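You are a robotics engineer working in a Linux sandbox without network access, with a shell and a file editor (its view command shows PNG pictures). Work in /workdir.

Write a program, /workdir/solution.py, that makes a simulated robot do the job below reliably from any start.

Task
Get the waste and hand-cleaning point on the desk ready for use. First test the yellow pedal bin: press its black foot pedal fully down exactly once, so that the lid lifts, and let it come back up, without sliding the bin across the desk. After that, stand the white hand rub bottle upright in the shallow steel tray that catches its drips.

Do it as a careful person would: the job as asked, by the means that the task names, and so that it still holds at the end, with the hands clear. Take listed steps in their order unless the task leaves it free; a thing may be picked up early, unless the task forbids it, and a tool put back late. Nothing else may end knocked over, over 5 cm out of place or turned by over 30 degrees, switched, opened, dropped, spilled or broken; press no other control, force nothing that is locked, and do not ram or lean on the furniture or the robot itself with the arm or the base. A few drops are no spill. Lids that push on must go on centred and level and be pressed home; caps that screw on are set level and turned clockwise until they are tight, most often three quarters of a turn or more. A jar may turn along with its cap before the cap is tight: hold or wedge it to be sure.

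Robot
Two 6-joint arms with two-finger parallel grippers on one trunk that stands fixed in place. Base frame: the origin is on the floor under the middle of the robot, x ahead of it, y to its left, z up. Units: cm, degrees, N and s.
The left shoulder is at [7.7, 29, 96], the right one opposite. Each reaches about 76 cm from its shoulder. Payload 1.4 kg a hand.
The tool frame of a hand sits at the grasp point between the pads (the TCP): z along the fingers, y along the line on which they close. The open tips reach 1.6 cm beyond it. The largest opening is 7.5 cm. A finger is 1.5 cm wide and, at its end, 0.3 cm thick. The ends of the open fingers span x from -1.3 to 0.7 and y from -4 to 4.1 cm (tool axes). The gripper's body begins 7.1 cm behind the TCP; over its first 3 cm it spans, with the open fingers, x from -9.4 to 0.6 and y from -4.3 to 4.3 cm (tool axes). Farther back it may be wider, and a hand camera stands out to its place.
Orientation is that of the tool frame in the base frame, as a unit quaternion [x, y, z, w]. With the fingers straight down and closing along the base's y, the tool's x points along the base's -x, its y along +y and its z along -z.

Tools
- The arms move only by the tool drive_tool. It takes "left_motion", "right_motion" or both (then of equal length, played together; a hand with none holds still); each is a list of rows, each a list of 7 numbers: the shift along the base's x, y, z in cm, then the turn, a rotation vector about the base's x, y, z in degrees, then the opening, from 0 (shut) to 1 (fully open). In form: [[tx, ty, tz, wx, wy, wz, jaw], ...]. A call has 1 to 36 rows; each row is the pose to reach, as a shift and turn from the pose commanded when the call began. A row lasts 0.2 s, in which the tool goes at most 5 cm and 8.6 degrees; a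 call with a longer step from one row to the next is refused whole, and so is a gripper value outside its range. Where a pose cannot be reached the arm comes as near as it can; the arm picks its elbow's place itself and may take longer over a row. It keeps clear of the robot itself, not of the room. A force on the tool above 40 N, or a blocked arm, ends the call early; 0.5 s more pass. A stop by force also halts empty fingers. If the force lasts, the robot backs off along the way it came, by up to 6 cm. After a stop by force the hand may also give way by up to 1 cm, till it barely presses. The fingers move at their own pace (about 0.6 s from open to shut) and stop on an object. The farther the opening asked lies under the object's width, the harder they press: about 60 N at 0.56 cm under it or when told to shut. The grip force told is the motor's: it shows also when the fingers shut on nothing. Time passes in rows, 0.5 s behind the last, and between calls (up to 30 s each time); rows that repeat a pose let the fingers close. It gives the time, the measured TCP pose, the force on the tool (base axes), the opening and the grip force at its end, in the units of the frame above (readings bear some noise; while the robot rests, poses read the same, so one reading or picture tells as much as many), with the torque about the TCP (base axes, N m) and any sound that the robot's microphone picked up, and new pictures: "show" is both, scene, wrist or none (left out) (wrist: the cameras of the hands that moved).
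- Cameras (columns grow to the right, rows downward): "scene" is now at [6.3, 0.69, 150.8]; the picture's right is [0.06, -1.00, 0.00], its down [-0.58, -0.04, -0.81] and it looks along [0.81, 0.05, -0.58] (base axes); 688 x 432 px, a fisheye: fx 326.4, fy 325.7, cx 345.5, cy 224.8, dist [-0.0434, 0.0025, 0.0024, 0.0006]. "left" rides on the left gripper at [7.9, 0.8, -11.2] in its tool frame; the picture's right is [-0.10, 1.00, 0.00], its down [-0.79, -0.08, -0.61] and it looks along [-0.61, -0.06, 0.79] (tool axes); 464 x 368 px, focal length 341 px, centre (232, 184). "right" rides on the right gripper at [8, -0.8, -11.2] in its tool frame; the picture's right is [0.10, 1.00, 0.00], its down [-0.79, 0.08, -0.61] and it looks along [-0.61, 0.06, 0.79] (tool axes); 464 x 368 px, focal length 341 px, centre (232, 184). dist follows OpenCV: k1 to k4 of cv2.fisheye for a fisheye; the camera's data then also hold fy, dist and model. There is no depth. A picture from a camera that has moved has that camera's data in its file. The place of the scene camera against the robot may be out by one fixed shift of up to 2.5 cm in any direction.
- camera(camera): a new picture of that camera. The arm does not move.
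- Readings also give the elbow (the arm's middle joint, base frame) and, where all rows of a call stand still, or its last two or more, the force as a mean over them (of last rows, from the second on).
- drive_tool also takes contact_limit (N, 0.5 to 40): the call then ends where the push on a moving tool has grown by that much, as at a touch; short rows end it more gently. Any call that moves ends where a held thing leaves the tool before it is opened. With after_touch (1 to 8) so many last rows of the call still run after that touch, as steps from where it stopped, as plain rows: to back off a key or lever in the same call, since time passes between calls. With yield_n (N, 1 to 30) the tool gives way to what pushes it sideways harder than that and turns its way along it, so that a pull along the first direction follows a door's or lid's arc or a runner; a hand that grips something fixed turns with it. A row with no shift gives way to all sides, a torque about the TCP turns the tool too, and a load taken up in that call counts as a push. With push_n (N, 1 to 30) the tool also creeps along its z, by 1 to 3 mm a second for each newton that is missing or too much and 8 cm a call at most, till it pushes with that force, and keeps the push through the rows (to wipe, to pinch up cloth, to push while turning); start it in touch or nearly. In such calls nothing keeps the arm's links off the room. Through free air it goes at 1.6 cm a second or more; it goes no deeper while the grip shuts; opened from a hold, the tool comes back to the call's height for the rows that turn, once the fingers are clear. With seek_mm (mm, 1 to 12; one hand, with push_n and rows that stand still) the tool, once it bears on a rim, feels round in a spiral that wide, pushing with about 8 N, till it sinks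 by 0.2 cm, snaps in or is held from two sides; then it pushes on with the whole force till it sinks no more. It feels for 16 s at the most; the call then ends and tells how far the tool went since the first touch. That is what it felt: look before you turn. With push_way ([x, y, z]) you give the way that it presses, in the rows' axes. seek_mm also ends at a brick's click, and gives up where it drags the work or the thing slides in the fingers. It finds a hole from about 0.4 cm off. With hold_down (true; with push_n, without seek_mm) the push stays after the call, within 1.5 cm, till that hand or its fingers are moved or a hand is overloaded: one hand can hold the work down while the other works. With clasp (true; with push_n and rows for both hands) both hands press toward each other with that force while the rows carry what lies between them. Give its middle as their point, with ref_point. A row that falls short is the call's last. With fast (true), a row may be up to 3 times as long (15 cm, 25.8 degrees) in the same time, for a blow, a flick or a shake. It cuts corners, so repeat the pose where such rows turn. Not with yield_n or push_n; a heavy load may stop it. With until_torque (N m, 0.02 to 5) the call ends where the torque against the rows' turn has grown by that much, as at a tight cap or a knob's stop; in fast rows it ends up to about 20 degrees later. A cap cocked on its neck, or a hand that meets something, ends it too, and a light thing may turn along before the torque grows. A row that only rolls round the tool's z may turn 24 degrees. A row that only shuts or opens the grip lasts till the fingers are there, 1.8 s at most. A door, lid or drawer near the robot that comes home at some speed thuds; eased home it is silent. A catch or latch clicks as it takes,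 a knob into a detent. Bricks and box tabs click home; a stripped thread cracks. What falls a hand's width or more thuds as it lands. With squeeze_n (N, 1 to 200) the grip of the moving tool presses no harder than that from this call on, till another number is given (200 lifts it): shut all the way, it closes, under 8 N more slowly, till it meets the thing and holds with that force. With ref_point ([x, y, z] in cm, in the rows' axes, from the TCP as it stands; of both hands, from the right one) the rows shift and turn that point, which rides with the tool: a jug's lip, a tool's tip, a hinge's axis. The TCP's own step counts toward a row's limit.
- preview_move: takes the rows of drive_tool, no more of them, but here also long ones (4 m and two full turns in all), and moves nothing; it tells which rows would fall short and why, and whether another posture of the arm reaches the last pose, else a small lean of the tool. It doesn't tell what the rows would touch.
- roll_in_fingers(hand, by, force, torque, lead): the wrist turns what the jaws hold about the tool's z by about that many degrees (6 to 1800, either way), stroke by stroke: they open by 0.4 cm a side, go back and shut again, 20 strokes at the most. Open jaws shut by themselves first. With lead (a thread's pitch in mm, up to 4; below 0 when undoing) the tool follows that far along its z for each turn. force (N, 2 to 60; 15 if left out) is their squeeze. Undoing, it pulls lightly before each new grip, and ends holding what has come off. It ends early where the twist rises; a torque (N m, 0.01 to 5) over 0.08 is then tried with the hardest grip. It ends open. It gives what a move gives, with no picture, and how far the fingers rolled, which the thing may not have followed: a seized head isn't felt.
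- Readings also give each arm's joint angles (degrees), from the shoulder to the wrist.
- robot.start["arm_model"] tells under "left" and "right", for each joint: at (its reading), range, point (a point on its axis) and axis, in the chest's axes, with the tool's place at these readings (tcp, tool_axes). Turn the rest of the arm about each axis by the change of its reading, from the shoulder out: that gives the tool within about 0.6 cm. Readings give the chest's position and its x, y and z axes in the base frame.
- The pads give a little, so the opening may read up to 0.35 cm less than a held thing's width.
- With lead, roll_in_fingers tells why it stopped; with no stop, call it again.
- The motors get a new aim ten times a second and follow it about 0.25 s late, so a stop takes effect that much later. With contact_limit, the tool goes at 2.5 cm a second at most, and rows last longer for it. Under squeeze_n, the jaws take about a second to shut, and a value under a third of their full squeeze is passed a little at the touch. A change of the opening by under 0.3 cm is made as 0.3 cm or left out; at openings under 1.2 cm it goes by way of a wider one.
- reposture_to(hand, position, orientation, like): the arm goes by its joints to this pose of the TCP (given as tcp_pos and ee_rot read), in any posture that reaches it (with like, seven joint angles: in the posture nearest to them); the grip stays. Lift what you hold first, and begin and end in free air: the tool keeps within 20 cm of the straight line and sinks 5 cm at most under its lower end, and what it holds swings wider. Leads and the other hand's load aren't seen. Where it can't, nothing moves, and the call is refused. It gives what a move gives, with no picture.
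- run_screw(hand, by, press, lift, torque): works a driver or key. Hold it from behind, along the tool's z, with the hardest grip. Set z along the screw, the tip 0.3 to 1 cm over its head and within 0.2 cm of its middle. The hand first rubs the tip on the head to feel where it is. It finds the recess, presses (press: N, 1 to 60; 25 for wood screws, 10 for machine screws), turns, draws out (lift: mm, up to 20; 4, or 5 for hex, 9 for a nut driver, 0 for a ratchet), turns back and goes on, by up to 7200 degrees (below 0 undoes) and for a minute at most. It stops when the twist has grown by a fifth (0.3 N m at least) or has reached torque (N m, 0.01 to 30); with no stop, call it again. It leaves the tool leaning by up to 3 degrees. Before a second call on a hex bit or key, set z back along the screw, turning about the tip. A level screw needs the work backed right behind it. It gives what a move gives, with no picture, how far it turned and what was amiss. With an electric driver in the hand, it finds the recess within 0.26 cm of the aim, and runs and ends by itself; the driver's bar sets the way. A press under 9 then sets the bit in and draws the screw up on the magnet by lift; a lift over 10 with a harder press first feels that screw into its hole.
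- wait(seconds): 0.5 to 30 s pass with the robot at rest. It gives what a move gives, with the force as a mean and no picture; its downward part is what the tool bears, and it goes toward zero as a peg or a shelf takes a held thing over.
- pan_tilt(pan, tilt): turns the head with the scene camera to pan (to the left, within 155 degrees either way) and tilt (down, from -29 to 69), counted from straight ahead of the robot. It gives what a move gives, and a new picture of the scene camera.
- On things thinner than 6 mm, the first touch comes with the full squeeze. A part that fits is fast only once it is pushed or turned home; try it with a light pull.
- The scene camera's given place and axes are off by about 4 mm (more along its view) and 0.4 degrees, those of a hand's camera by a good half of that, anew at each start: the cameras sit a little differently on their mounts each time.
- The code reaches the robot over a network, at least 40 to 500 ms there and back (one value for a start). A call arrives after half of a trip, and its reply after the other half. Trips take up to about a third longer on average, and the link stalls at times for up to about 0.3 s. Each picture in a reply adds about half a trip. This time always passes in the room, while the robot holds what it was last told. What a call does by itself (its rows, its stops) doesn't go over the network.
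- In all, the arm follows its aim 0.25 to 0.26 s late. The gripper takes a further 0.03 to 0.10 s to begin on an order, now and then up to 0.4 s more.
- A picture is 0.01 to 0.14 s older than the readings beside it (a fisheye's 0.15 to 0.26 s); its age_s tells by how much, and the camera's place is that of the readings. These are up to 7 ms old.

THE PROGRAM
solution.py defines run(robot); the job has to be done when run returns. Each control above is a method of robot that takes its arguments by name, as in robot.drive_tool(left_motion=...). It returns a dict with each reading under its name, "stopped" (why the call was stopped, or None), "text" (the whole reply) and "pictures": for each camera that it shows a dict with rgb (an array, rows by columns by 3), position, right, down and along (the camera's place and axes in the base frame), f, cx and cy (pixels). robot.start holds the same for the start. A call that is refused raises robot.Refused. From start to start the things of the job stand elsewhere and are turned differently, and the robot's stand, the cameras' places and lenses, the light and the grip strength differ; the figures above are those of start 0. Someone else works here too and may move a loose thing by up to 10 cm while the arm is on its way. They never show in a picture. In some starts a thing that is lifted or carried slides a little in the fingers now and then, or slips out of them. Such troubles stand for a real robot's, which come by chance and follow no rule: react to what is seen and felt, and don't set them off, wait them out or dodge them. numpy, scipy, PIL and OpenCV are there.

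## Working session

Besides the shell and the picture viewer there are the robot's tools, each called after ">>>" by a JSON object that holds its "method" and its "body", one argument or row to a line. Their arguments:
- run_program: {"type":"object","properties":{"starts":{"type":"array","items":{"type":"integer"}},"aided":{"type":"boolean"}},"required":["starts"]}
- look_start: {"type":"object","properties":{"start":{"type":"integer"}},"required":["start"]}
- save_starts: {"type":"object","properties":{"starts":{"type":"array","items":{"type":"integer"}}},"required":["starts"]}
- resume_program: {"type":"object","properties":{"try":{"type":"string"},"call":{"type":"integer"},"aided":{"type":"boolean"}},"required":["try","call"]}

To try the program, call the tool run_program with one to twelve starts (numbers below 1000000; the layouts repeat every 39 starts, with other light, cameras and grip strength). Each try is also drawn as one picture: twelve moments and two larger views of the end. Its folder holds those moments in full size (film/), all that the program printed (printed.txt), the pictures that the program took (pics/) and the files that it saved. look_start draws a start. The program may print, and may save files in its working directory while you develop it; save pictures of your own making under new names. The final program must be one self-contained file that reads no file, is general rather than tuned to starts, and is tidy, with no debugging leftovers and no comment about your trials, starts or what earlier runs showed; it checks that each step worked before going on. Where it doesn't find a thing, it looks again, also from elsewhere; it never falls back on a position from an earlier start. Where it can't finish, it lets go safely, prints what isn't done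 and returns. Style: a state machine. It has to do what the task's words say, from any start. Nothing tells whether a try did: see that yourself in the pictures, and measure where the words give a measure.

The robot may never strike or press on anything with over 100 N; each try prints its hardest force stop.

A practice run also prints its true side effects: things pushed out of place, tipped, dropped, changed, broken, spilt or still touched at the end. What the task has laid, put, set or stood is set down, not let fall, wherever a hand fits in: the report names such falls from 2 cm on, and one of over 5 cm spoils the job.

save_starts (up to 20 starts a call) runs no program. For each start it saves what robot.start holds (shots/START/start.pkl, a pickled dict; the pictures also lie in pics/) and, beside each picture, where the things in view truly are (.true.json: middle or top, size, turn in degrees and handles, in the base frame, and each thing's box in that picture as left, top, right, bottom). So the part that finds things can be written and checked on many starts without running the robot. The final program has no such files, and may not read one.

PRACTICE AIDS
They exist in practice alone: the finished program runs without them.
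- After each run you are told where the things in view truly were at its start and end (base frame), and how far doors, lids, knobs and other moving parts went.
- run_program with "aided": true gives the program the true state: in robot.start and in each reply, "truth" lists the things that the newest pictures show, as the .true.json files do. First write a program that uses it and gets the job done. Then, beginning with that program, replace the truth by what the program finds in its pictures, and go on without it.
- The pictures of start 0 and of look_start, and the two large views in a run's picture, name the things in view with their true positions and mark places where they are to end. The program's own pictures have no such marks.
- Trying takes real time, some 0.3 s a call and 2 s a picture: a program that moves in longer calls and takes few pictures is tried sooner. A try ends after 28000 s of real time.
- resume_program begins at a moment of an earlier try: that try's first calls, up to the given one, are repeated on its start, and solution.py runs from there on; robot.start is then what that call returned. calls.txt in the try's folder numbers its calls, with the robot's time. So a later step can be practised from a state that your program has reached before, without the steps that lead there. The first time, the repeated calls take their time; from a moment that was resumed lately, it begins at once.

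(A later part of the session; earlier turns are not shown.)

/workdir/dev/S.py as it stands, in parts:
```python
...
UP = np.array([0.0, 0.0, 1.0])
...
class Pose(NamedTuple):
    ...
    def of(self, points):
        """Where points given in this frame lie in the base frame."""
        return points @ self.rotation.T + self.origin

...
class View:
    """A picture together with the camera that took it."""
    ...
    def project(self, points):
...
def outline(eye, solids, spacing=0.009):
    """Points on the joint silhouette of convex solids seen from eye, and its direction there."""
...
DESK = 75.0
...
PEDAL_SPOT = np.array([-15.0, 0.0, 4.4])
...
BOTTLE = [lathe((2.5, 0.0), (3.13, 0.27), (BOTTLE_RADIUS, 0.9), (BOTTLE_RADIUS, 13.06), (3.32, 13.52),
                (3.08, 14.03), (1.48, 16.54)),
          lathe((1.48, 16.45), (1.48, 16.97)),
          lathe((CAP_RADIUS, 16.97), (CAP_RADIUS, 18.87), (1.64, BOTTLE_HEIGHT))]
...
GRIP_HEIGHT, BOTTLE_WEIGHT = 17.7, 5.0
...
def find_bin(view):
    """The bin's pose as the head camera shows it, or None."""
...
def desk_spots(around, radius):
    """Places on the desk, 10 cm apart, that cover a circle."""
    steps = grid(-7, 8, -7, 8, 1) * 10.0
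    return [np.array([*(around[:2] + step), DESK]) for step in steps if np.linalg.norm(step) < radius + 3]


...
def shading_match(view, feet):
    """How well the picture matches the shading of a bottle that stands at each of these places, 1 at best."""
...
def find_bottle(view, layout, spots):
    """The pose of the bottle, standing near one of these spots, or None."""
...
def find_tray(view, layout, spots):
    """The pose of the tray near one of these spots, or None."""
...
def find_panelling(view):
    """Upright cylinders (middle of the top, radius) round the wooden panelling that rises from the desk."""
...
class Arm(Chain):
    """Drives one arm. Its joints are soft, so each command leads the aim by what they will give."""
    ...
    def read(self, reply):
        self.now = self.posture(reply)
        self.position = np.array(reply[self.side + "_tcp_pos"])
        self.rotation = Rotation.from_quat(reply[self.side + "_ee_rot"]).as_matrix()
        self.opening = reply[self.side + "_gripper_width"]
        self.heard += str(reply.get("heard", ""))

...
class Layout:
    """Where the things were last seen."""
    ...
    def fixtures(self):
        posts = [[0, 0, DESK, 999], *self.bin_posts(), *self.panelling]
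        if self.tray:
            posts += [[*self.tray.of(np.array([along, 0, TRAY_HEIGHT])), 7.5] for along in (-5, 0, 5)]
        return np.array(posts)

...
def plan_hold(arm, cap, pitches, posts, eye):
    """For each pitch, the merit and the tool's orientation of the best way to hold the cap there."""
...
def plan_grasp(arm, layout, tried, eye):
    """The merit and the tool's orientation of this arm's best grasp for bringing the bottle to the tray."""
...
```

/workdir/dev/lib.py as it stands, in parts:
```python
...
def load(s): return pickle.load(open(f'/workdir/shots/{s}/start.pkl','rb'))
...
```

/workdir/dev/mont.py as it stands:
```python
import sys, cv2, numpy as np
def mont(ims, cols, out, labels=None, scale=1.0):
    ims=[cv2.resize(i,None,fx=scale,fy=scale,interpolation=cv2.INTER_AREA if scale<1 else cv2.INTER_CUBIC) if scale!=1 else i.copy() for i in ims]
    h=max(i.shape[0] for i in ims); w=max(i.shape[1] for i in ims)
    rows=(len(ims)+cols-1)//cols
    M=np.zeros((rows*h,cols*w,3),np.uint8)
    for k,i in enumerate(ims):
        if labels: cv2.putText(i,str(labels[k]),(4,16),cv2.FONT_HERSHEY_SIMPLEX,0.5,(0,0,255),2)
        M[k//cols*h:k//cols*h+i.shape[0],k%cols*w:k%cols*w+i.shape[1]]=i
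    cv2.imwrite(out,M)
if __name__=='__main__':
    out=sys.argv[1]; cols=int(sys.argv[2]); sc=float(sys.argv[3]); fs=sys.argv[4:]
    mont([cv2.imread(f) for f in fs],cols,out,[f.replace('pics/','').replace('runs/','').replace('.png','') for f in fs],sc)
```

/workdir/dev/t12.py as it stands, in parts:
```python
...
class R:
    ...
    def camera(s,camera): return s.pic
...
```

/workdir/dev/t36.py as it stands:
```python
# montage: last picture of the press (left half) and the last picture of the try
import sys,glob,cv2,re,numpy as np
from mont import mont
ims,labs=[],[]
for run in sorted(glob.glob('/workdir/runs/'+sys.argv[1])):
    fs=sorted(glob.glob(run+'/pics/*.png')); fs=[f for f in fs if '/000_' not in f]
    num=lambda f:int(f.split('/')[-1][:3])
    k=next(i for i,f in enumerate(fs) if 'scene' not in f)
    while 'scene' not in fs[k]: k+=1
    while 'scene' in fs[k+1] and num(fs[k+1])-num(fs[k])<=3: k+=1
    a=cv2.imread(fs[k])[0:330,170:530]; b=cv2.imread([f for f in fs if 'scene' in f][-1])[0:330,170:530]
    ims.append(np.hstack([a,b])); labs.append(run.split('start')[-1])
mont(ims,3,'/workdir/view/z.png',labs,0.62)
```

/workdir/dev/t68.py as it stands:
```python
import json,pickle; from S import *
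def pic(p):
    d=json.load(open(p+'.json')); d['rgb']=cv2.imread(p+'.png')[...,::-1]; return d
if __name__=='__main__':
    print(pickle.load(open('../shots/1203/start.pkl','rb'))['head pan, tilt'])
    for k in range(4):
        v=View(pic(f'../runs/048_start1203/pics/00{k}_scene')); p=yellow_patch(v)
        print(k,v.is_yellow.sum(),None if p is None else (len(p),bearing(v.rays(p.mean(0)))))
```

```bash
cd /workdir/dev; python3 t36.py '052_*' 2>&1 | tail -14 | cut -c1-200
```

```text
(no output)
```

View /workdir/view/z.png

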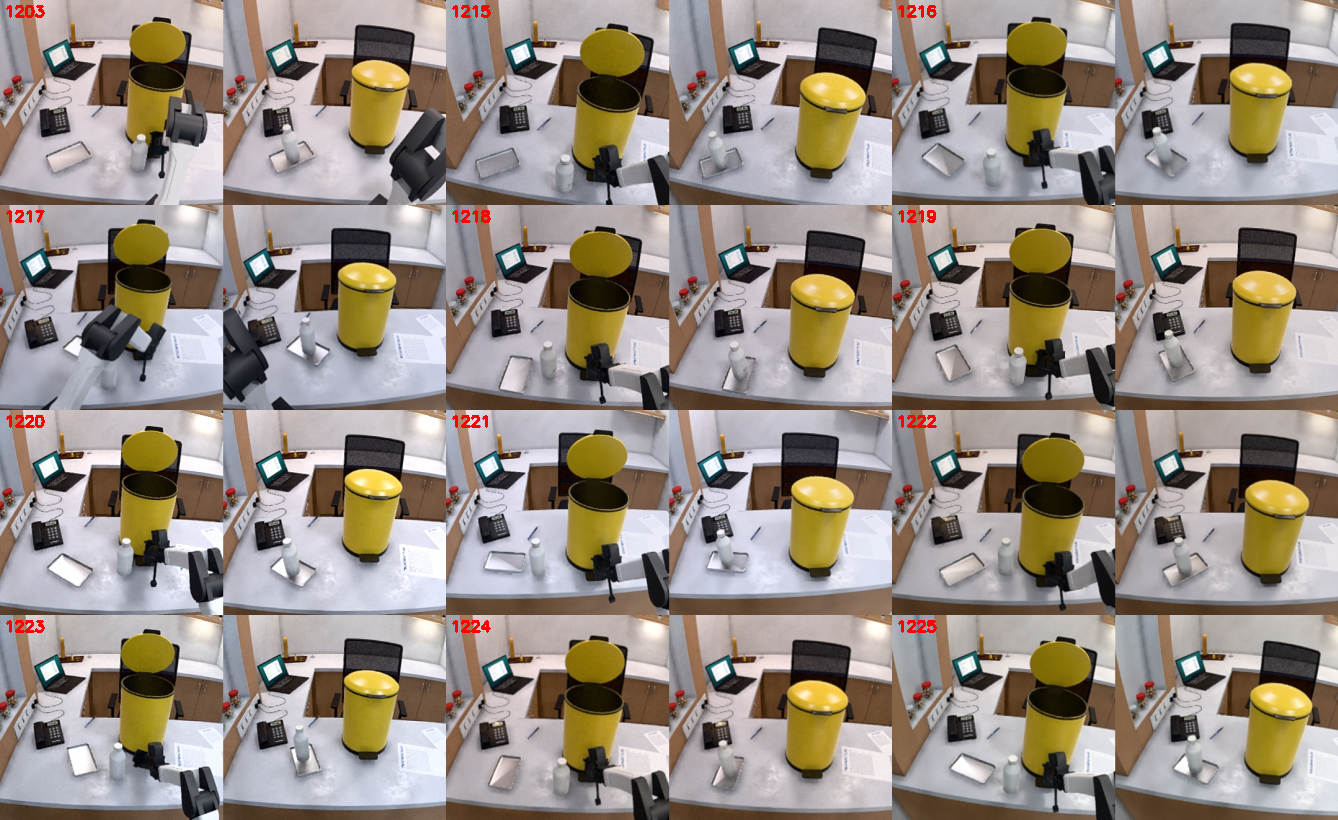

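>>> {"method": "run_program", "body": {
  "starts": [390017,390018,390019,390020,390021,390022,390023,390024,390025,390026,390027,390028]
}}

```text
start 390017: the program ran to its end; ended at 132 s after 85 calls; force stops 0; side effects: none; picture: runs/053_start390017/film.png
truly, at the start (base frame, cm): soiled waste bin pedal middle [56.3, -13.2, 78.9], turned to -0.0 degrees (shut 0.0, open 6.0); hand rub bottle middle [54.7, 4.4, 84.5], turned 10.0 degrees; instrument tray top [60.4, 17.4, 75.3], turned -8.0 degrees; instrument tray middle [60.4, 17.4, 75.9], turned -8.0 degrees
truly, at the end (base frame, cm): soiled waste bin pedal middle [56.3, -13.2, 78.9], turned to -0.0 degrees (shut 0.0, open 6.0); hand rub bottle middle [60.7, 17.6, 84.9], turned 22.0 degrees
truly, parts that move: soiled waste bin pedal turns from 0 (shut) to 6 (open) degrees: -0 at the start, -0 to 6.5 on the way, -0 at the end; soiled waste bin lid turns from 0 (shut) to 94 (open) degrees: -0 at the start, -0 to 26.1 on the way, -0 at the end; desk phone nine key slides from 0 (shut) to 2 (open) mm: -0 at the start, -0 to -0 on the way, -0 at the end

start 390018: the program ran to its end; ended at 124 s after 81 calls; force stops 0; side effects: none; picture: runs/053_start390018/film.png
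truly, at the start (base frame, cm): soiled waste bin pedal middle [63.3, -9.1, 78.9], turned to -0.0 degrees (shut 0.0, open 6.0); hand rub bottle middle [57.2, 6.0, 84.5], turned -58.0 degrees; instrument tray top [60.2, 31.2, 75.3], turned 148.0 degrees; instrument tray middle [60.2, 31.2, 75.9], turned 148.0 degrees
truly, at the end (base frame, cm): soiled waste bin pedal middle [63.3, -9.1, 78.9], turned to -0.0 degrees (shut 0.0, open 6.0); hand rub bottle middle [60.3, 31.2, 84.9], turned -31.0 degrees
truly, parts that move: soiled waste bin pedal turns from 0 (shut) to 6 (open) degrees: -0 at the start, -0 to 6.5 on the way, -0 at the end; soiled waste bin lid turns from 0 (shut) to 94 (open) degrees: -0 at the start, -0 to 26.9 on the way, -0 at the end; desk phone zero key slides from 0 (shut) to 2 (open) mm: -0 at the start, -0 to -0 on the way, -0 at the end; desk phone nine key slides from 0 (shut) to 2 (open) mm: -0 at the start, -0 to -0 on the way, -0 at the end; cove light switch turns from -9 (shut) to 9 (open) degrees: 9 at the start, 9 to 9 on the way, 9 at the end

start 390019: the program ran to its end; ended at 127 s after 76 calls; force stops 0; side effects: none; picture: runs/053_start390019/film.png
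truly, at the start (base frame, cm): soiled waste bin pedal middle [51.9, -23.3, 78.9], turned to -0.0 degrees (shut 0.0, open 6.0); hand rub bottle middle [57.0, -4.4, 84.5], turned 48.0 degrees; instrument tray top [61.1, 13.8, 75.3], turned 42.0 degrees; instrument tray middle [61.1, 13.8, 75.9], turned 42.0 degrees
truly, at the end (base frame, cm): soiled waste bin pedal middle [51.9, -23.3, 78.9], turned to -0.0 degrees (shut 0.0, open 6.0); hand rub bottle middle [60.8, 14.2, 84.9], turned 69.0 degrees
truly, parts that move: soiled waste bin pedal turns from 0 (shut) to 6 (open) degrees: -0 at the start, -0 to 6.5 on the way, -0 at the end; soiled waste bin lid turns from 0 (shut) to 94 (open) degrees: -0 at the start, -0 to 38.9 on the way, -0 at the end; desk phone nine key slides from 0 (shut) to 2 (open) mm: -0 at the start, -0 to -0 on the way, -0 at the end

start 390020: the program ran to its end; ended at 131 s after 78 calls; force stops 0; side effects: none; picture: runs/053_start390020/film.png
truly, at the start (base frame, cm): soiled waste bin pedal middle [66.0, -18.4, 78.9], turned to -0.0 degrees (shut 0.0, open 6.0); hand rub bottle middle [59.3, -2.7, 84.5], turned 137.0 degrees
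truly, at the end (base frame, cm): soiled waste bin pedal middle [66.0, -18.4, 78.9], turned to -0.0 degrees (shut 0.0, open 6.0); hand rub bottle middle [68.5, 24.6, 84.9], turned 165.0 degrees; instrument tray top [68.0, 24.9, 75.3], turned 24.0 degrees
truly, parts that move: soiled waste bin pedal turns from 0 (shut) to 6 (open) degrees: -0 at the start, -0 to 6.5 on the way, -0 at the end; soiled waste bin lid turns from 0 (shut) to 94 (open) degrees: -0 at the start, -0 to 16.3 on the way, -0 at the end; wall spot switch turns from -9 (shut) to 9 (open) degrees: 9 at the start, 9 to 9 on the way, 9 at the end

start 390021: the program ran to its end; ended at 129 s after 74 calls; force stops 0; side effects: none; picture: runs/053_start390021/film.png
truly, at the start (base frame, cm): soiled waste bin pedal middle [62.4, -7.7, 78.9], turned to -0.0 degrees (shut 0.0, open 6.0); hand rub bottle middle [57.7, 10.1, 84.5], turned -75.0 degrees; instrument tray top [55.1, 24.3, 75.3], turned 180.0 degrees; instrument tray middle [55.1, 24.3, 75.9], turned 180.0 degrees
truly, at the end (base frame, cm): soiled waste bin pedal middle [62.4, -7.7, 78.9], turned to -0.0 degrees (shut 0.0, open 6.0); hand rub bottle middle [55.6, 24.4, 84.9], turned -61.0 degrees; instrument tray top [55.1, 24.3, 75.3], turned 180.0 degrees
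truly, parts that move: soiled waste bin pedal turns from 0 (shut) to 6 (open) degrees: -0 at the start, -0 to 6.5 on the way, -0 at the end; soiled waste bin lid turns from 0 (shut) to 94 (open) degrees: -0 at the start, -0 to 32.7 on the way, -0 at the end; desk phone nine key slides from 0 (shut) to 2 (open) mm: -0 at the start, -0 to -0 on the way, -0 at the end

start 390022: the program ran to its end; ended at 124 s after 74 calls; force stops 0; side effects: none; picture: runs/053_start390022/film.png
truly, at the start (base frame, cm): soiled waste bin pedal middle [65.4, -16.0, 78.9], turned to -0.0 degrees (shut 0.0, open 6.0); hand rub bottle middle [57.5, 3.5, 84.5], turned 44.0 degrees; instrument tray top [65.0, 29.0, 75.3], turned -11.0 degrees; instrument tray middle [65.0, 29.0, 75.9], turned -11.0 degrees
truly, at the end (base frame, cm): soiled waste bin pedal middle [65.4, -16.0, 78.9], turned to -0.0 degrees (shut 0.0, open 6.0); hand rub bottle middle [65.3, 28.3, 84.9], turned 70.0 degrees; instrument tray top [65.0, 29.0, 75.3], turned -11.0 degrees
truly, parts that move: soiled waste bin pedal turns from 0 (shut) to 6 (open) degrees: -0 at the start, -0 to 6.5 on the way, -0 at the end; soiled waste bin lid turns from 0 (shut) to 94 (open) degrees: -0 at the start, -0 to 35.2 on the way, -0 at the end; wall spot switch turns from -9 (shut) to 9 (open) degrees: 9 at the start, 9 to 9 on the way, 9 at the end

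start 390023: the program ran to its end; ended at 132 s after 73 calls; force stops 0; side effects: none; picture: runs/053_start390023/film.png
truly, at the start (base frame, cm): soiled waste bin pedal middle [63.0, -17.9, 78.9], turned to -0.0 degrees (shut 0.0, open 6.0); hand rub bottle middle [52.2, -0.2, 84.5], turned -153.0 degrees; instrument tray top [50.8, 19.1, 75.3], turned -95.0 degrees; instrument tray middle [50.8, 19.1, 75.9], turned -95.0 degrees
truly, at the end (base frame, cm): soiled waste bin pedal middle [63.0, -17.9, 78.9], turned to -0.0 degrees (shut 0.0, open 6.0); hand rub bottle middle [50.8, 19.1, 84.9], turned -130.0 degrees
truly, parts that move: soiled waste bin pedal turns from 0 (shut) to 6 (open) degrees: -0 at the start, -0 to 6.5 on the way, -0 at the end; soiled waste bin lid turns from 0 (shut) to 94 (open) degrees: -0 at the start, -0 to 25.2 on the way, -0 at the end; desk phone zero key slides from 0 (shut) to 2 (open) mm: -0 at the start, -0 to -0 on the way, -0 at the end; desk phone nine key slides from 0 (shut) to 2 (open) mm: -0 at the start, -0 to -0 on the way, -0 at the end

start 390024: the program ran to its end; ended at 209 s after 129 calls; force stops 0; side effects: none; picture: runs/053_start390024/film.png
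truly, at the start (base frame, cm): soiled waste bin pedal middle [64.4, -26.4, 78.9], turned to -0.0 degrees (shut 0.0, open 6.0); hand rub bottle middle [61.5, -12.8, 84.5], turned 35.0 degrees; instrument tray top [67.5, 11.2, 75.3], turned 177.0 degrees
truly, at the end (base frame, cm): soiled waste bin pedal middle [64.4, -26.4, 78.9], turned to -0.0 degrees (shut 0.0, open 6.0); hand rub bottle middle [67.9, 11.7, 84.9], turned 50.0 degrees; instrument tray top [67.5, 11.2, 75.3], turned 177.0 degrees
truly, parts that move: soiled waste bin pedal turns from 0 (shut) to 6 (open) degrees: -0 at the start, -0 to 6.5 on the way, -0 at the end; soiled waste bin lid turns from 0 (shut) to 94 (open) degrees: -0 at the start, -0 to 20.9 on the way, -0 at the end
CARRY_BOTTLE: the left arm stopped: stopped in row 5 (left hand): the held thing left the tool; the commanded pose is now the measured one
LIFT_BOTTLE: the left arm stopped: stopped in row 3 (left hand): the held thing left the tool; the commanded pose is now the measured one

start 390025: the program ran to its end; ended at 255 s after 126 calls; force stops 0; side effects: none; picture: runs/053_start390025/film.png
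truly, at the start (base frame, cm): soiled waste bin pedal middle [63.5, 40.0, 78.9], turned to -0.0 degrees (shut 0.0, open 6.0); hand rub bottle middle [48.9, 42.3, 84.5], turned 0.0 degrees; instrument tray top [32.3, 56.9, 75.3], turned 127.0 degrees; instrument tray middle [32.3, 56.9, 75.9], turned 127.0 degrees
truly, at the end (base frame, cm): soiled waste bin pedal middle [63.5, 40.0, 78.9], turned to -0.0 degrees (shut 0.0, open 6.0); hand rub bottle middle [32.5, 57.2, 84.9], turned 29.0 degrees; instrument tray top [32.3, 56.9, 75.3], turned 127.0 degrees; instrument tray middle [32.3, 56.9, 75.9], turned 127.0 degrees
truly, parts that move: soiled waste bin pedal turns from 0 (shut) to 6 (open) degrees: -0 at the start, -0 to 6.5 on the way, -0 at the end; soiled waste bin lid turns from 0 (shut) to 94 (open) degrees: -0 at the start, -0 to 41.4 on the way, -0 at the end; desk phone zero key slides from 0 (shut) to 2 (open) mm: -0 at the start, -0 to -0 on the way, -0 at the end; desk phone nine key slides from 0 (shut) to 2 (open) mm: -0 at the start, -0 to -0 on the way, -0 at the end
CARRY_BOTTLE: the left arm stopped: stopped in row 4 (left hand): the held thing left the tool; the commanded pose is now the measured one
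LIFT_BOTTLE: the left arm stopped: stopped in row 5 (left hand): the held thing left the tool; the commanded pose is now the measured one

start 390026: the program ran to its end; ended at 224 s after 125 calls; force stops 0; side effects: none; picture: runs/053_start390026/film.png
truly, at the start (base frame, cm): soiled waste bin pedal middle [60.3, -9.2, 78.9], turned to -0.0 degrees (shut 0.0, open 6.0); hand rub bottle middle [50.5, 15.8, 84.5], turned -7.0 degrees; instrument tray top [71.4, 17.3, 75.3], turned 147.0 degrees
truly, at the end (base frame, cm): soiled waste bin pedal middle [60.3, -9.2, 78.9], turned to -0.0 degrees (shut 0.0, open 6.0); hand rub bottle middle [71.8, 16.8, 84.9], turned -3.0 degrees; instrument tray top [71.4, 17.3, 75.3], turned 147.0 degrees
truly, parts that move: soiled waste bin pedal turns from 0 (shut) to 6 (open) degrees: -0 at the start, -0 to 6.5 on the way, -0 at the end; soiled waste bin lid turns from 0 (shut) to 94 (open) degrees: -0 at the start, -0 to 26.4 on the way, -0 at the end
LIFT_BOTTLE: the left arm stopped: stopped in row 10 (left hand): the held thing left the tool; the commanded pose is now the measured one
LIFT_BOTTLE: the left arm stopped: stopped in row 5 (left hand): the held thing left the tool; the commanded pose is now the measured one

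start 390027: the program ran to its end; ended at 124 s after 82 calls; force stops 0; side effects: none; picture: runs/053_start390027/film.png
truly, at the start (base frame, cm): soiled waste bin pedal middle [62.2, -13.4, 78.9], turned to -0.0 degrees (shut 0.0, open 6.0); hand rub bottle middle [67.2, 7.0, 84.5], turned 162.0 degrees; instrument tray middle [57.5, 24.2, 75.9], turned 142.0 degrees
truly, at the end (base frame, cm): soiled waste bin pedal middle [62.2, -13.4, 78.9], turned to -0.0 degrees (shut 0.0, open 6.0); hand rub bottle middle [57.3, 24.3, 84.9], turned 177.0 degrees
truly, parts that move: soiled waste bin pedal turns from 0 (shut) to 6 (open) degrees: -0 at the start, -0 to 6.5 on the way, -0 at the end; soiled waste bin lid turns from 0 (shut) to 94 (open) degrees: -0 at the start, -0 to 25.9 on the way, -0 at the end; desk phone nine key slides from 0 (shut) to 2 (open) mm: -0 at the start, -0 to -0 on the way, -0 at the end

start 390028: the program ran to its end; ended at 130 s after 77 calls; force stops 0; side effects: none; picture: runs/053_start390028/film.png
truly, at the start (base frame, cm): soiled waste bin pedal middle [59.6, -18.8, 78.9], turned to -0.0 degrees (shut 0.0, open 6.0); hand rub bottle middle [56.0, -11.0, 84.5], turned 150.0 degrees; instrument tray top [69.6, 21.0, 75.3], turned -94.0 degrees; soiled waste bin middle [74.6, -18.9, 92.2], turned -90.0 degrees; soiled waste bin lid middle [74.5, -18.9, 111.3], turned to -0.0 degrees (shut 0.0, open 94.0); instrument tray middle [69.6, 21.0, 75.9], turned -94.0 degrees
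truly, at the end (base frame, cm): soiled waste bin pedal middle [59.6, -18.8, 78.9], turned to -0.0 degrees (shut 0.0, open 6.0); hand rub bottle middle [69.8, 20.3, 84.9], turned 171.0 degrees; instrument tray top [69.6, 21.0, 75.3], turned -94.0 degrees
truly, parts that move: soiled waste bin pedal turns from 0 (shut) to 6 (open) degrees: -0 at the start, -0 to 6.5 on the way, -0 at the end; soiled waste bin lid turns from 0 (shut) to 94 (open) degrees: -0 at the start, -0 to 40.3 on the way, -0 at the end
```

>>> {"method": "run_program", "body": {
  "starts": [390029,390030,390031,390032,390033,390034,390035,390036,390037,390038,390039,390044]
}}

```text
start 390029: the program ran to its end; ended at 127 s after 76 calls; force stops 0; side effects: none; picture: runs/054_start390029/film.png
truly, at the start (base frame, cm): soiled waste bin pedal middle [50.5, -19.2, 78.9], turned to -0.0 degrees (shut 0.0, open 6.0); hand rub bottle middle [50.2, 0.3, 84.5], turned 137.0 degrees; instrument tray top [58.3, 17.4, 75.3], turned -117.0 degrees; instrument tray middle [58.3, 17.4, 75.9], turned -117.0 degrees
truly, at the end (base frame, cm): soiled waste bin pedal middle [50.5, -19.2, 78.9], turned to -0.0 degrees (shut 0.0, open 6.0); hand rub bottle middle [58.1, 17.2, 84.9], turned 161.0 degrees
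truly, parts that move: soiled waste bin pedal turns from 0 (shut) to 6 (open) degrees: -0 at the start, -0 to 6.5 on the way, -0 at the end; soiled waste bin lid turns from 0 (shut) to 94 (open) degrees: -0 at the start, -0 to 40.5 on the way, -0 at the end; desk phone zero key slides from 0 (shut) to 2 (open) mm: -0 at the start, -0 to -0 on the way, -0 at the end; desk phone nine key slides from 0 (shut) to 2 (open) mm: -0 at the start, -0 to -0 on the way, -0 at the end

start 390030: the program ran to its end; ended at 126 s after 77 calls; force stops 0; side effects: none; picture: runs/054_start390030/film.png
truly, at the start (base frame, cm): soiled waste bin pedal middle [54.7, -15.5, 78.9], turned to -0.0 degrees (shut 0.0, open 6.0); hand rub bottle middle [53.7, 4.8, 84.5], turned 108.0 degrees; instrument tray top [67.9, 11.5, 75.3], turned 81.0 degrees
truly, at the end (base frame, cm): soiled waste bin pedal middle [54.7, -15.5, 78.9], turned to -0.0 degrees (shut 0.0, open 6.0); hand rub bottle middle [68.2, 11.6, 84.9], turned 121.0 degrees; instrument tray top [67.9, 11.5, 75.3], turned 81.0 degrees
truly, parts that move: soiled waste bin pedal turns from 0 (shut) to 6 (open) degrees: -0 at the start, -0 to 6.5 on the way, -0 at the end; soiled waste bin lid turns from 0 (shut) to 94 (open) degrees: -0 at the start, -0 to 16.2 on the way, -0 at the end; desk phone nine key slides from 0 (shut) to 2 (open) mm: -0 at the start, -0 to -0 on the way, -0 at the end

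start 390031: the program ran to its end; ended at 218 s after 138 calls; force stops 0; side effects: none; picture: runs/054_start390031/film.png
truly, at the start (base frame, cm): soiled waste bin pedal middle [64.3, -17.5, 78.9], turned to -0.0 degrees (shut 0.0, open 6.0); hand rub bottle middle [75.7, 0.7, 84.5], turned 154.0 degrees; instrument tray top [64.5, 26.0, 75.3], turned -45.0 degrees; instrument tray middle [64.5, 26.0, 75.9], turned -45.0 degrees
truly, at the end (base frame, cm): soiled waste bin pedal middle [64.3, -17.5, 78.9], turned to -0.0 degrees (shut 0.0, open 6.0); hand rub bottle middle [64.5, 25.4, 84.9], turned 157.0 degrees
truly, parts that move: soiled waste bin pedal turns from 0 (shut) to 6 (open) degrees: -0 at the start, -0 to 6.5 on the way, -0 at the end; soiled waste bin lid turns from 0 (shut) to 94 (open) degrees: -0 at the start, -0 to 30.6 on the way, -0 at the end
CARRY_BOTTLE: the bottle does not get there with this grasp
LIFT_BOTTLE: the left arm stopped: stopped in row 5 (left hand): the held thing left the tool; the commanded pose is now the measured one

start 390032: the program ran to its end; ended at 125 s after 77 calls; force stops 0; side effects: none; picture: runs/054_start390032/film.png
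truly, at the start (base frame, cm): soiled waste bin pedal middle [65.5, -6.8, 78.9], turned to -0.0 degrees (shut 0.0, open 6.0); hand rub bottle middle [64.0, 17.2, 84.5], turned 76.0 degrees; instrument tray top [65.2, 38.8, 75.3], turned -147.0 degrees; instrument tray middle [65.2, 38.8, 75.9], turned -147.0 degrees
truly, at the end (base frame, cm): soiled waste bin pedal middle [65.5, -6.8, 78.9], turned to -0.0 degrees (shut 0.0, open 6.0); hand rub bottle middle [65.6, 38.5, 84.9], turned 86.0 degrees; instrument tray top [65.2, 38.8, 75.3], turned -147.0 degrees
truly, parts that move: soiled waste bin pedal turns from 0 (shut) to 6 (open) degrees: -0 at the start, -0 to 6.5 on the way, -0 at the end; soiled waste bin lid turns from 0 (shut) to 94 (open) degrees: -0 at the start, -0 to 37.5 on the way, -0 at the end; desk phone zero key slides from 0 (shut) to 2 (open) mm: -0 at the start, -0 to -0 on the way, -0 at the end; desk phone nine key slides from 0 (shut) to 2 (open) mm: -0 at the start, -0 to -0 on the way, -0 at the end; cove light switch turns from -9 (shut) to 9 (open) degrees: 9 at the start, 9 to 9 on the way, 9 at the end; wall spot switch turns from -9 (shut) to 9 (open) degrees: 9 at the start, 9 to 9 on the way, 9 at the end

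start 390033: the program ran to its end; ended at 137 s after 76 calls; force stops 0; side effects: none; picture: runs/054_start390033/film.png
truly, at the start (base frame, cm): soiled waste bin pedal middle [33.9, -64.0, 78.9], turned to -0.0 degrees (shut 0.0, open 6.0); hand rub bottle middle [33.9, -54.0, 84.5], turned 59.0 degrees; instrument tray top [59.7, -34.6, 75.3], turned 78.0 degrees; instrument tray middle [59.7, -34.6, 75.9], turned 78.0 degrees
truly, at the end (base frame, cm): soiled waste bin pedal middle [34.0, -64.0, 78.9], turned to -0.0 degrees (shut 0.0, open 6.0); hand rub bottle middle [59.7, -35.4, 84.9], turned 98.0 degrees; instrument tray top [59.7, -34.6, 75.3], turned 78.0 degrees; treatment plan sheet middle [11.9, -87.4, 75.0], its own corners [[-6.2, -86.4, 75.0], [5.0, -104.2, 75.1], [30.1, -88.3, 75.1], [18.9, -70.6, 75.0]], 100% lying open
truly, parts that move: soiled waste bin pedal turns from 0 (shut) to 6 (open) degrees: -0 at the start, -0 to 6.5 on the way, -0 at the end; soiled waste bin lid turns from 0 (shut) to 94 (open) degrees: -0 at the start, -0 to 40.3 on the way, -0 at the end; desk phone nine key slides from 0 (shut) to 2 (open) mm: -0 at the start, -0 to -0 on the way, -0 at the end

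start 390034: the program ran to its end; ended at 134 s after 82 calls; force stops 1, the hardest at 40 N; side effects: none; picture: runs/054_start390034/film.png
truly, at the start (base frame, cm): soiled waste bin pedal middle [56.1, -23.3, 78.9], turned to -0.0 degrees (shut 0.0, open 6.0); hand rub bottle middle [61.7, -1.2, 84.5], turned 128.0 degrees; instrument tray top [67.3, 15.6, 75.3], turned 154.0 degrees
truly, at the end (base frame, cm): soiled waste bin pedal middle [56.1, -23.3, 78.9], turned to -0.0 degrees (shut 0.0, open 6.0); hand rub bottle middle [67.6, 15.8, 84.9], turned 143.0 degrees; instrument tray top [67.3, 15.6, 75.3], turned 154.0 degrees
truly, parts that move: soiled waste bin pedal turns from 0 (shut) to 6 (open) degrees: -0 at the start, -0 to 6.5 on the way, -0 at the end; soiled waste bin lid turns from 0 (shut) to 94 (open) degrees: -0 at the start, -0 to 20.8 on the way, -0 at the end; desk phone nine key slides from 0 (shut) to 2 (open) mm: -0 at the start, -0 to -0 on the way, -0 at the end

start 390035: the program ran to its end; ended at 142 s after 76 calls; force stops 0; side effects: none; picture: runs/054_start390035/film.png
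truly, at the start (base frame, cm): soiled waste bin pedal middle [57.2, -16.1, 78.9], turned to -0.0 degrees (shut 0.0, open 6.0); hand rub bottle middle [66.4, 2.6, 84.5], turned 57.0 degrees; instrument tray top [56.1, 21.0, 75.3], turned -88.0 degrees; instrument tray middle [56.1, 21.0, 75.9], turned -88.0 degrees
truly, at the end (base frame, cm): soiled waste bin pedal middle [57.2, -16.1, 78.9], turned to -0.0 degrees (shut 0.0, open 6.0); hand rub bottle middle [56.1, 20.6, 84.9], turned 71.0 degrees
truly, parts that move: soiled waste bin pedal turns from 0 (shut) to 6 (open) degrees: -0 at the start, -0 to 6.5 on the way, -0 at the end; soiled waste bin lid turns from 0 (shut) to 94 (open) degrees: -0 at the start, -0 to 23.1 on the way, -0 at the end; desk phone zero key slides from 0 (shut) to 2 (open) mm: -0 at the start, -0 to -0 on the way, -0 at the end; desk phone nine key slides from 0 (shut) to 2 (open) mm: -0 at the start, -0 to -0 on the way, -0 at the end

start 390036: the program ran to its end; ended at 122 s after 75 calls; force stops 0; side effects: none; picture: runs/054_start390036/film.png
truly, at the start (base frame, cm): soiled waste bin pedal middle [58.0, -9.0, 78.9], turned to -0.0 degrees (shut 0.0, open 6.0); hand rub bottle middle [52.7, 15.1, 84.5], turned 174.0 degrees; instrument tray top [69.2, 14.2, 75.3], turned 1.0 degrees
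truly, at the end (base frame, cm): soiled waste bin pedal middle [58.0, -9.0, 78.9], turned to -0.0 degrees (shut 0.0, open 6.0); hand rub bottle middle [70.0, 14.1, 84.9], turned 169.0 degrees; instrument tray top [69.2, 14.2, 75.3], turned 1.0 degrees
truly, parts that move: soiled waste bin pedal turns from 0 (shut) to 6 (open) degrees: -0 at the start, -0 to 6.5 on the way, -0 at the end; soiled waste bin lid turns from 0 (shut) to 94 (open) degrees: -0 at the start, -0 to 37.1 on the way, -0 at the end; desk phone zero key slides from 0 (shut) to 2 (open) mm: -0 at the start, -0 to -0 on the way, -0 at the end; desk phone nine key slides from 0 (shut) to 2 (open) mm: -0 at the start, -0 to -0 on the way, -0 at the end

start 390037: the program ran to its end; ended at 135 s after 78 calls; force stops 0; side effects: none; picture: runs/054_start390037/film.png
truly, at the start (base frame, cm): soiled waste bin pedal middle [70.2, -24.9, 78.9], turned to -0.0 degrees (shut 0.0, open 6.0); hand rub bottle middle [53.8, -3.0, 84.5], turned 79.0 degrees; instrument tray top [69.2, -0.4, 75.3], turned 88.0 degrees
truly, at the end (base frame, cm): soiled waste bin pedal middle [70.2, -24.9, 78.9], turned to -0.0 degrees (shut 0.0, open 6.0); hand rub bottle middle [69.5, -0.5, 84.9], turned 99.0 degrees; instrument tray top [69.2, -0.4, 75.3], turned 88.0 degrees
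truly, parts that move: soiled waste bin pedal turns from 0 (shut) to 6 (open) degrees: -0 at the start, -0 to 6.5 on the way, -0 at the end; soiled waste bin lid turns from 0 (shut) to 94 (open) degrees: -0 at the start, -0 to 41.7 on the way, -0 at the end

start 390038: the program ran to its end; ended at 152 s after 76 calls; force stops 0; side effects: none; picture: runs/054_start390038/film.png
truly, at the start (base frame, cm): soiled waste bin pedal middle [50.7, -24.2, 78.9], turned to -0.0 degrees (shut 0.0, open 6.0); hand rub bottle middle [59.5, -5.7, 84.5], turned -38.0 degrees; instrument tray middle [53.4, 20.0, 75.9], turned -108.0 degrees
truly, at the end (base frame, cm): soiled waste bin pedal middle [50.7, -24.2, 78.9], turned to -0.0 degrees (shut 0.0, open 6.0); hand rub bottle middle [53.2, 20.5, 84.9], turned -15.0 degrees
truly, parts that move: soiled waste bin pedal turns from 0 (shut) to 6 (open) degrees: -0 at the start, -0 to 6.5 on the way, -0 at the end; soiled waste bin lid turns from 0 (shut) to 94 (open) degrees: -0 at the start, -0 to 31.7 on the way, -0 at the end

start 390039: the program ran to its end; ended at 129 s after 82 calls; force stops 0; side effects: none; picture: runs/054_start390039/film.png
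truly, at the start (base frame, cm): soiled waste bin pedal middle [73.6, -9.7, 78.9], turned to -0.0 degrees (shut 0.0, open 6.0); hand rub bottle middle [66.0, 3.1, 84.5], turned 83.0 degrees; instrument tray top [69.9, 28.9, 75.3], turned 12.0 degrees; instrument tray middle [69.9, 28.9, 75.9], turned 12.0 degrees
truly, at the end (base frame, cm): soiled waste bin pedal middle [73.6, -9.7, 78.9], turned to -0.0 degrees (shut 0.0, open 6.0); hand rub bottle middle [70.2, 29.2, 84.9], turned 104.0 degrees; instrument tray top [69.9, 28.9, 75.3], turned 12.0 degrees
truly, parts that move: soiled waste bin pedal turns from 0 (shut) to 6 (open) degrees: -0 at the start, -0 to 6.5 on the way, -0 at the end; soiled waste bin lid turns from 0 (shut) to 94 (open) degrees: -0 at the start, -0 to 15.9 on the way, -0 at the end

start 390044: the program ran to its end; ended at 136 s after 79 calls; force stops 0; side effects: none; picture: runs/054_start390044/film.png
truly, at the start (base frame, cm): soiled waste bin pedal middle [37.3, -68.5, 78.9], turned to -0.0 degrees (shut 0.0, open 6.0); hand rub bottle middle [38.7, -54.7, 84.5], turned -48.0 degrees; instrument tray top [61.2, -42.4, 75.3], turned -137.0 degrees
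truly, at the end (base frame, cm): soiled waste bin pedal middle [37.3, -68.5, 78.9], turned to -0.0 degrees (shut 0.0, open 6.0); hand rub bottle middle [61.5, -42.6, 84.9], turned -21.0 degrees; instrument tray top [61.2, -42.4, 75.3], turned -137.0 degrees
truly, parts that move: soiled waste bin pedal turns from 0 (shut) to 6 (open) degrees: -0 at the start, -0 to 6.5 on the way, -0 at the end; soiled waste bin lid turns from 0 (shut) to 94 (open) degrees: -0 at the start, -0 to 27.9 on the way, -0 at the end; desk phone zero key slides from 0 (shut) to 2 (open) mm: -0 at the start, -0 to -0 on the way, -0 at the end; desk phone nine key slides from 0 (shut) to 2 (open) mm: -0 at the start, -0 to -0 on the way, -0 at the end
```

```bash
cd /workdir; sed -n '16,42p' runs/054_start390034/calls.txt | cut -c1-150 | tr '\n' ';'; echo; cd runs/054_start390034/pics; ls *scene.png | tr '\n' ' '; python3 - <<'EOF'
import glob,cv2,sys; sys.path.insert(0,'/workdir/dev'); from mont import mont
fs=[f for f in sorted(glob.glob('*_scene.png')) if 20<int(f[:3])<52][:8]
mont([cv2.imread(f)[20:320,340:540] for f in fs],8,'/workdir/view/z.png',[f[:3] for f in fs],.85)
EOF
```

```text
16 33.1 s drive_tool;17 35.2 s drive_tool;18 36.8 s drive_tool;19 38.0 s drive_tool;20 39.5 s drive_tool;21 40.9 s drive_tool;22 42.3 s drive_tool;23 43.7 s drive_tool;24 45.1 s drive_tool;25 46.5 s drive_tool;26 47.8 s drive_tool;27 47.9 s camera;28 49.1 s drive_tool;29 49.3 s camera;30 49.5 s camera;31 54.8 s drive_tool;32 54.9 s camera;33 56.4 s drive_tool;34 56.5 s camera;35 58.8 s drive_tool;36 61.2 s drive_tool;37 63.7 s drive_tool;38 70.3 s drive_tool;39 72.1 s drive_tool;40 76.6 s drive_tool;41 76.7 s camera;42 78.0 s camera;
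000_scene.png 001_scene.png 005_scene.png 006_scene.png 007_scene.png 008_scene.png 011_scene.png 033_scene.png 035_scene.png 036_scene.png 039_scene.png 041_scene.png 051_scene.png 052_scene.png 053_scene.png 054_scene.png 055_scene.png 058_scene.png 069_scene.png 082_scene.png 088_scene.png 094_scene.png 095_scene.png 096_scene.png 097_scene.png 098_scene.png 
```

View /workdir/view/z.png

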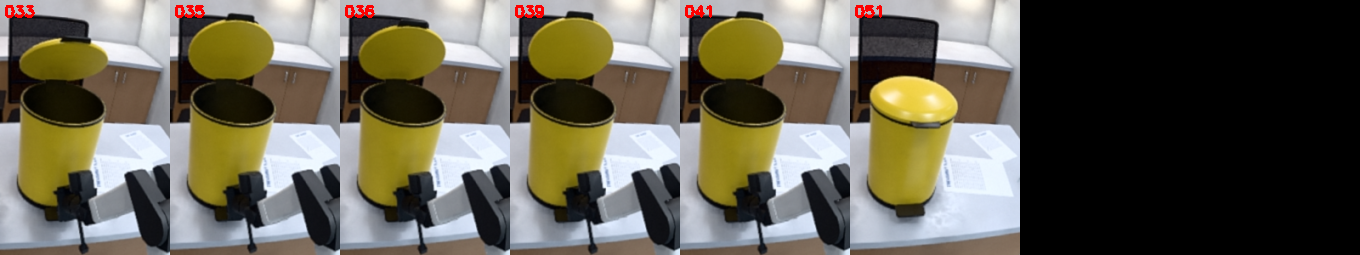

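```bash
cd /workdir; cat > solution.py <<'EOF'
def run(robot):
    print(robot.start['text'][:330])
    def show(r):
        print(r.get('t'), [{k:v for k,v in t.items() if 'turn' in k or 'joint' in k or 'angle' in k or 'open' in k} for t in r.get('truth',[]) if 'pedal' in t['name']])
    for k in range(5): show(robot.camera(camera='scene'))
    for k in range(3):
        r=robot.wait(seconds=1); print(r['right_ft_force'], r.get('heard')); show(robot.camera(camera='scene'))
EOF
```

```text
(no output)
```

>>> {"method": "resume_program", "body": {
  "try": "054_start390034",
  "call": 28,
  "aided": true
}}

```text
start 390034: the program ran to its end; ended at 55 s after 11 calls; force stops 1, the hardest at 40 N; side effects: soiled bin pedal is still touched; picture: runs/055_start390034/film.png
truly, at the start (base frame, cm): soiled waste bin pedal middle [56.1, -23.3, 78.9], turned to -0.0 degrees (shut 0.0, open 6.0); hand rub bottle middle [61.7, -1.2, 84.5], turned 128.0 degrees; instrument tray top [67.3, 15.6, 75.3], turned 154.0 degrees
truly, at the end (base frame, cm): soiled waste bin pedal middle [56.2, -23.3, 76.5], turned to 5.6 degrees (shut 0.0, open 6.0); hand rub bottle middle [61.7, -1.2, 84.5], turned 128.0 degrees; instrument tray top [67.3, 15.6, 75.3], turned 154.0 degrees; soiled waste bin middle [71.0, -24.2, 92.2], turned -93.0 degrees; treatment plan sheet middle [72.6, -56.3, 75.0], its own corners [[59.0, -68.4, 75.0], [79.4, -73.2, 75.1], [86.2, -44.3, 75.1], [65.8, -39.5, 75.0]], 100% lying open; instrument tray middle [67.3, 15.6, 75.9], turned 154.0 degrees; pen middle [89.7, 3.8, 75.5], turned -28.0 degrees
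truly, parts that move: soiled waste bin pedal turns from 0 (shut) to 6 (open) degrees: -0 at the start, -0 to 5.7 on the way, 5.6 at the end; soiled waste bin lid turns from 0 (shut) to 94 (open) degrees: -0 at the start, -0 to 20.8 on the way, 20.8 at the end
t: 49.1
left_tcp_pos: [22.9, 49.71, 100.96]
left_ee_rot: [-0.41, 0.905, 0.05, 0.097]
left_ft_force: [0.1, -0.4, 0.6]
left_ft_torque: [0.01, 0.05, 0.02]
left_gripper_width: 7.49
left_finger_force: 0.2
left_joint angles: [-49.0, -4.3, 0.0, 101.1, 70.7, 90.6, -0.3]
left_elbow: [6.0, 30.01, 122.31]
right_tcp_pos: [55.45, -23.09, 78.
None [{'shut_open': [0.0, 6.0]}]
None [{'shut_open': [0.0, 6.0]}]
None [{'shut_open': [0.0, 6.0]}]
None [{'shut_open': [0.0, 6.0]}]
None [{'shut_open': [0.0, 6.0]}]
[-0.3, 0.2, 1.1] None
None [{'shut_open': [0.0, 6.0]}]
[-1.1, 0.0, 1.7] None
None [{'shut_open': [0.0, 6.0]}]
[-2.2, 0.5, 1.5] None
None [{'shut_open': [0.0, 6.0]}]
```

```bash
cd /workdir; cp dev/final_052.py solution.py
```

```text
(no output)
```

```bash
cd /workdir/dev; cat > t72.py <<'EOF'
from t68 import *
import S; S.note=lambda *a,**k:None
np.set_printoptions(precision=1,suppress=True,linewidth=200)
class R: start=pickle.load(open('../shots/31/start.pkl','rb'))
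arm=Arm(R,'left'); L=Layout(); v=View(pic('../runs/054_start390031/pics/006_scene')); b=find_bin(v); sh=(DESK-b.origin[2])*UP
v=View(pic('../runs/054_start390031/pics/006_scene'),sh); L.bin=b._replace(origin=b.origin+sh); sp=desk_spots(L.bin.of(PEDAL_SPOT),60)
L.panelling=find_panelling(v); L.bottle=find_bottle(v,L,sp); L.tray=find_tray(v,L,sp); print(L.bottle.origin,L.tray.origin)
P=np.arange(-8.,21,2); print(P)
for p in (L.bottle,L.tray): print(plan_hold(arm,p.of(GRIP_HEIGHT*UP),P,L.fixtures(),v.eye)[0])
m,r=plan_grasp(arm,L,[],v.eye); print(m,-np.degrees(np.arcsin(r[2,2])))
EOF
python3 t72.py
```

```text
[75.4  1.3 75. ] [64.2 26.8 75. ]
[-8. -6. -4. -2.  0.  2.  4.  6.  8. 10. 12. 14. 16. 18. 20.]
[18.  18.1 18.2 18.3 17.3 17.5 17.6 16.8 15.9 15.  13.1 11.6 11.8  9.9 10.1]
[-inf 22.5 22.8 22.9 23.  23.1 23.2 23.3 23.4 23.5 23.6 23.8 23.9 24.1 24.1]
41.01323045777269 -4.0
```

```bash
cd /workdir/dev; python3 - <<'EOF'
s=open('t73.py').read()
s=s.replace("L.bottle=find_bottle(v,L,sp); L.tray","sc=[]; S.note=lambda t,**k: sc.append(sorted(h[0] for h in k['fits'])[-1]) if t=='scan' else 0; L.bottle=find_bottle(v,L,sp)\n    if L.bottle is None: return f'\\n{s} NONE {sc} '+' '.join(x[-13:-10] for x in sorted(glob.glob(d+'/pics/*_scene.png'))[:9])+'\\n'\n    L.tray").replace("'>'.join(o))","'>'.join(o))+f'({sc[0]:.2f})'")
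open('t73.py','w').write(s)
EOF
python3 t73.py 2>&1 | tail -8 | cut -c1-900
```

```text
1:l36(0.42) 2:l32(0.62) 3:l32(0.46) 4:l32(0.47) 33:r32(0.62) 6:l32(0.62) 7:l32(0.46) 8:l32(0.32) 9:l36(0.52) 10:l36(0.62) 11:l20(0.64) 12:l32(0.47) 13:l24(0.55) 14:l24(0.59) 15:l32(0.66) 16:l32(0.56) 17:l32(0.49) 18:l32(0.54) 19:l36(0.53) 20:l32(0.52) 21:l32(0.48) 22:l36(0.47) 23:l36(0.45) 24:l20(0.61) 25:l32(0.66) 26:l32(0.30) 27:l32(0.51) 28:l32(0.54) 29:l36(0.41) 30:l32(0.35) 31:l-4>l4(0.53) 32:l32(0.57) 33:r32(0.64) 34:l32(0.46) 35:l32(0.51) 36:l32(0.38) 
390037 NONE [np.float64(0.17288110822275748)] 000 001 005 006 007 008 009 012 034
 38:l36(0.54) 0:l32(0.63) 5:r32(0.65)
```

```bash
cd /workdir/dev; cat > t74.py <<'EOF'
from t68 import *
import S; from mont import mont
np.set_printoptions(precision=2,suppress=True,linewidth=200)
ims=[]
for n in ('006','008'):
    S.note=lambda *a,**k:None
    p=pic(f'../runs/054_start390037/pics/{n}_scene'); L=Layout(); b=find_bin(View(p)); sh=(DESK-b.origin[2])*UP; v=View(p,sh); L.bin=b._replace(origin=b.origin+sh); H=[]
    S.note=lambda t,**k: H.extend(k['fits']); find_bottle(v,L,desk_spots(L.bin.of(PEDAL_SPOT),60)); H.sort(key=lambda h:-h[0])
    print([(round(float(h[0]),2),h[1].origin[:2],shading_match(v,h[1].origin[None])) for h in H[:3]])
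    x,y=np.rint(v.project(H[0][1].of(9*UP))).astype(int); im=cv2.resize(p['rgb'][y-40:y+40,x-40:x+40,::-1],None,fx=4,fy=4,interpolation=cv2.INTER_CUBIC); ims.append(im.copy())
    for u in v.project(outline(v.eye,[H[0][1].of(s) for s in BOTTLE])[0]): cv2.circle(im,tuple(np.rint((u-[x-40.5,y-40.5])*4).astype(int).tolist()),1,(0,0,255),-1)
    ims.append(im)
mont(ims,4,'../view/z.png',scale=.8)
EOF
python3 t74.py
```

```text
[(0.17, array([53.59, -3.46]), array([0.81])), (0.1, array([55.39, -3.58]), array([0.54])), (0.06, array([ 32.52, -51.17]), array([0.69]))]
[(0.22, array([53.36, -3.49]), array([0.81])), (0.07, array([ 32.23, -50.96]), array([0.71])), (0.01, array([52.18,  0.02]), array([0.72]))]
```

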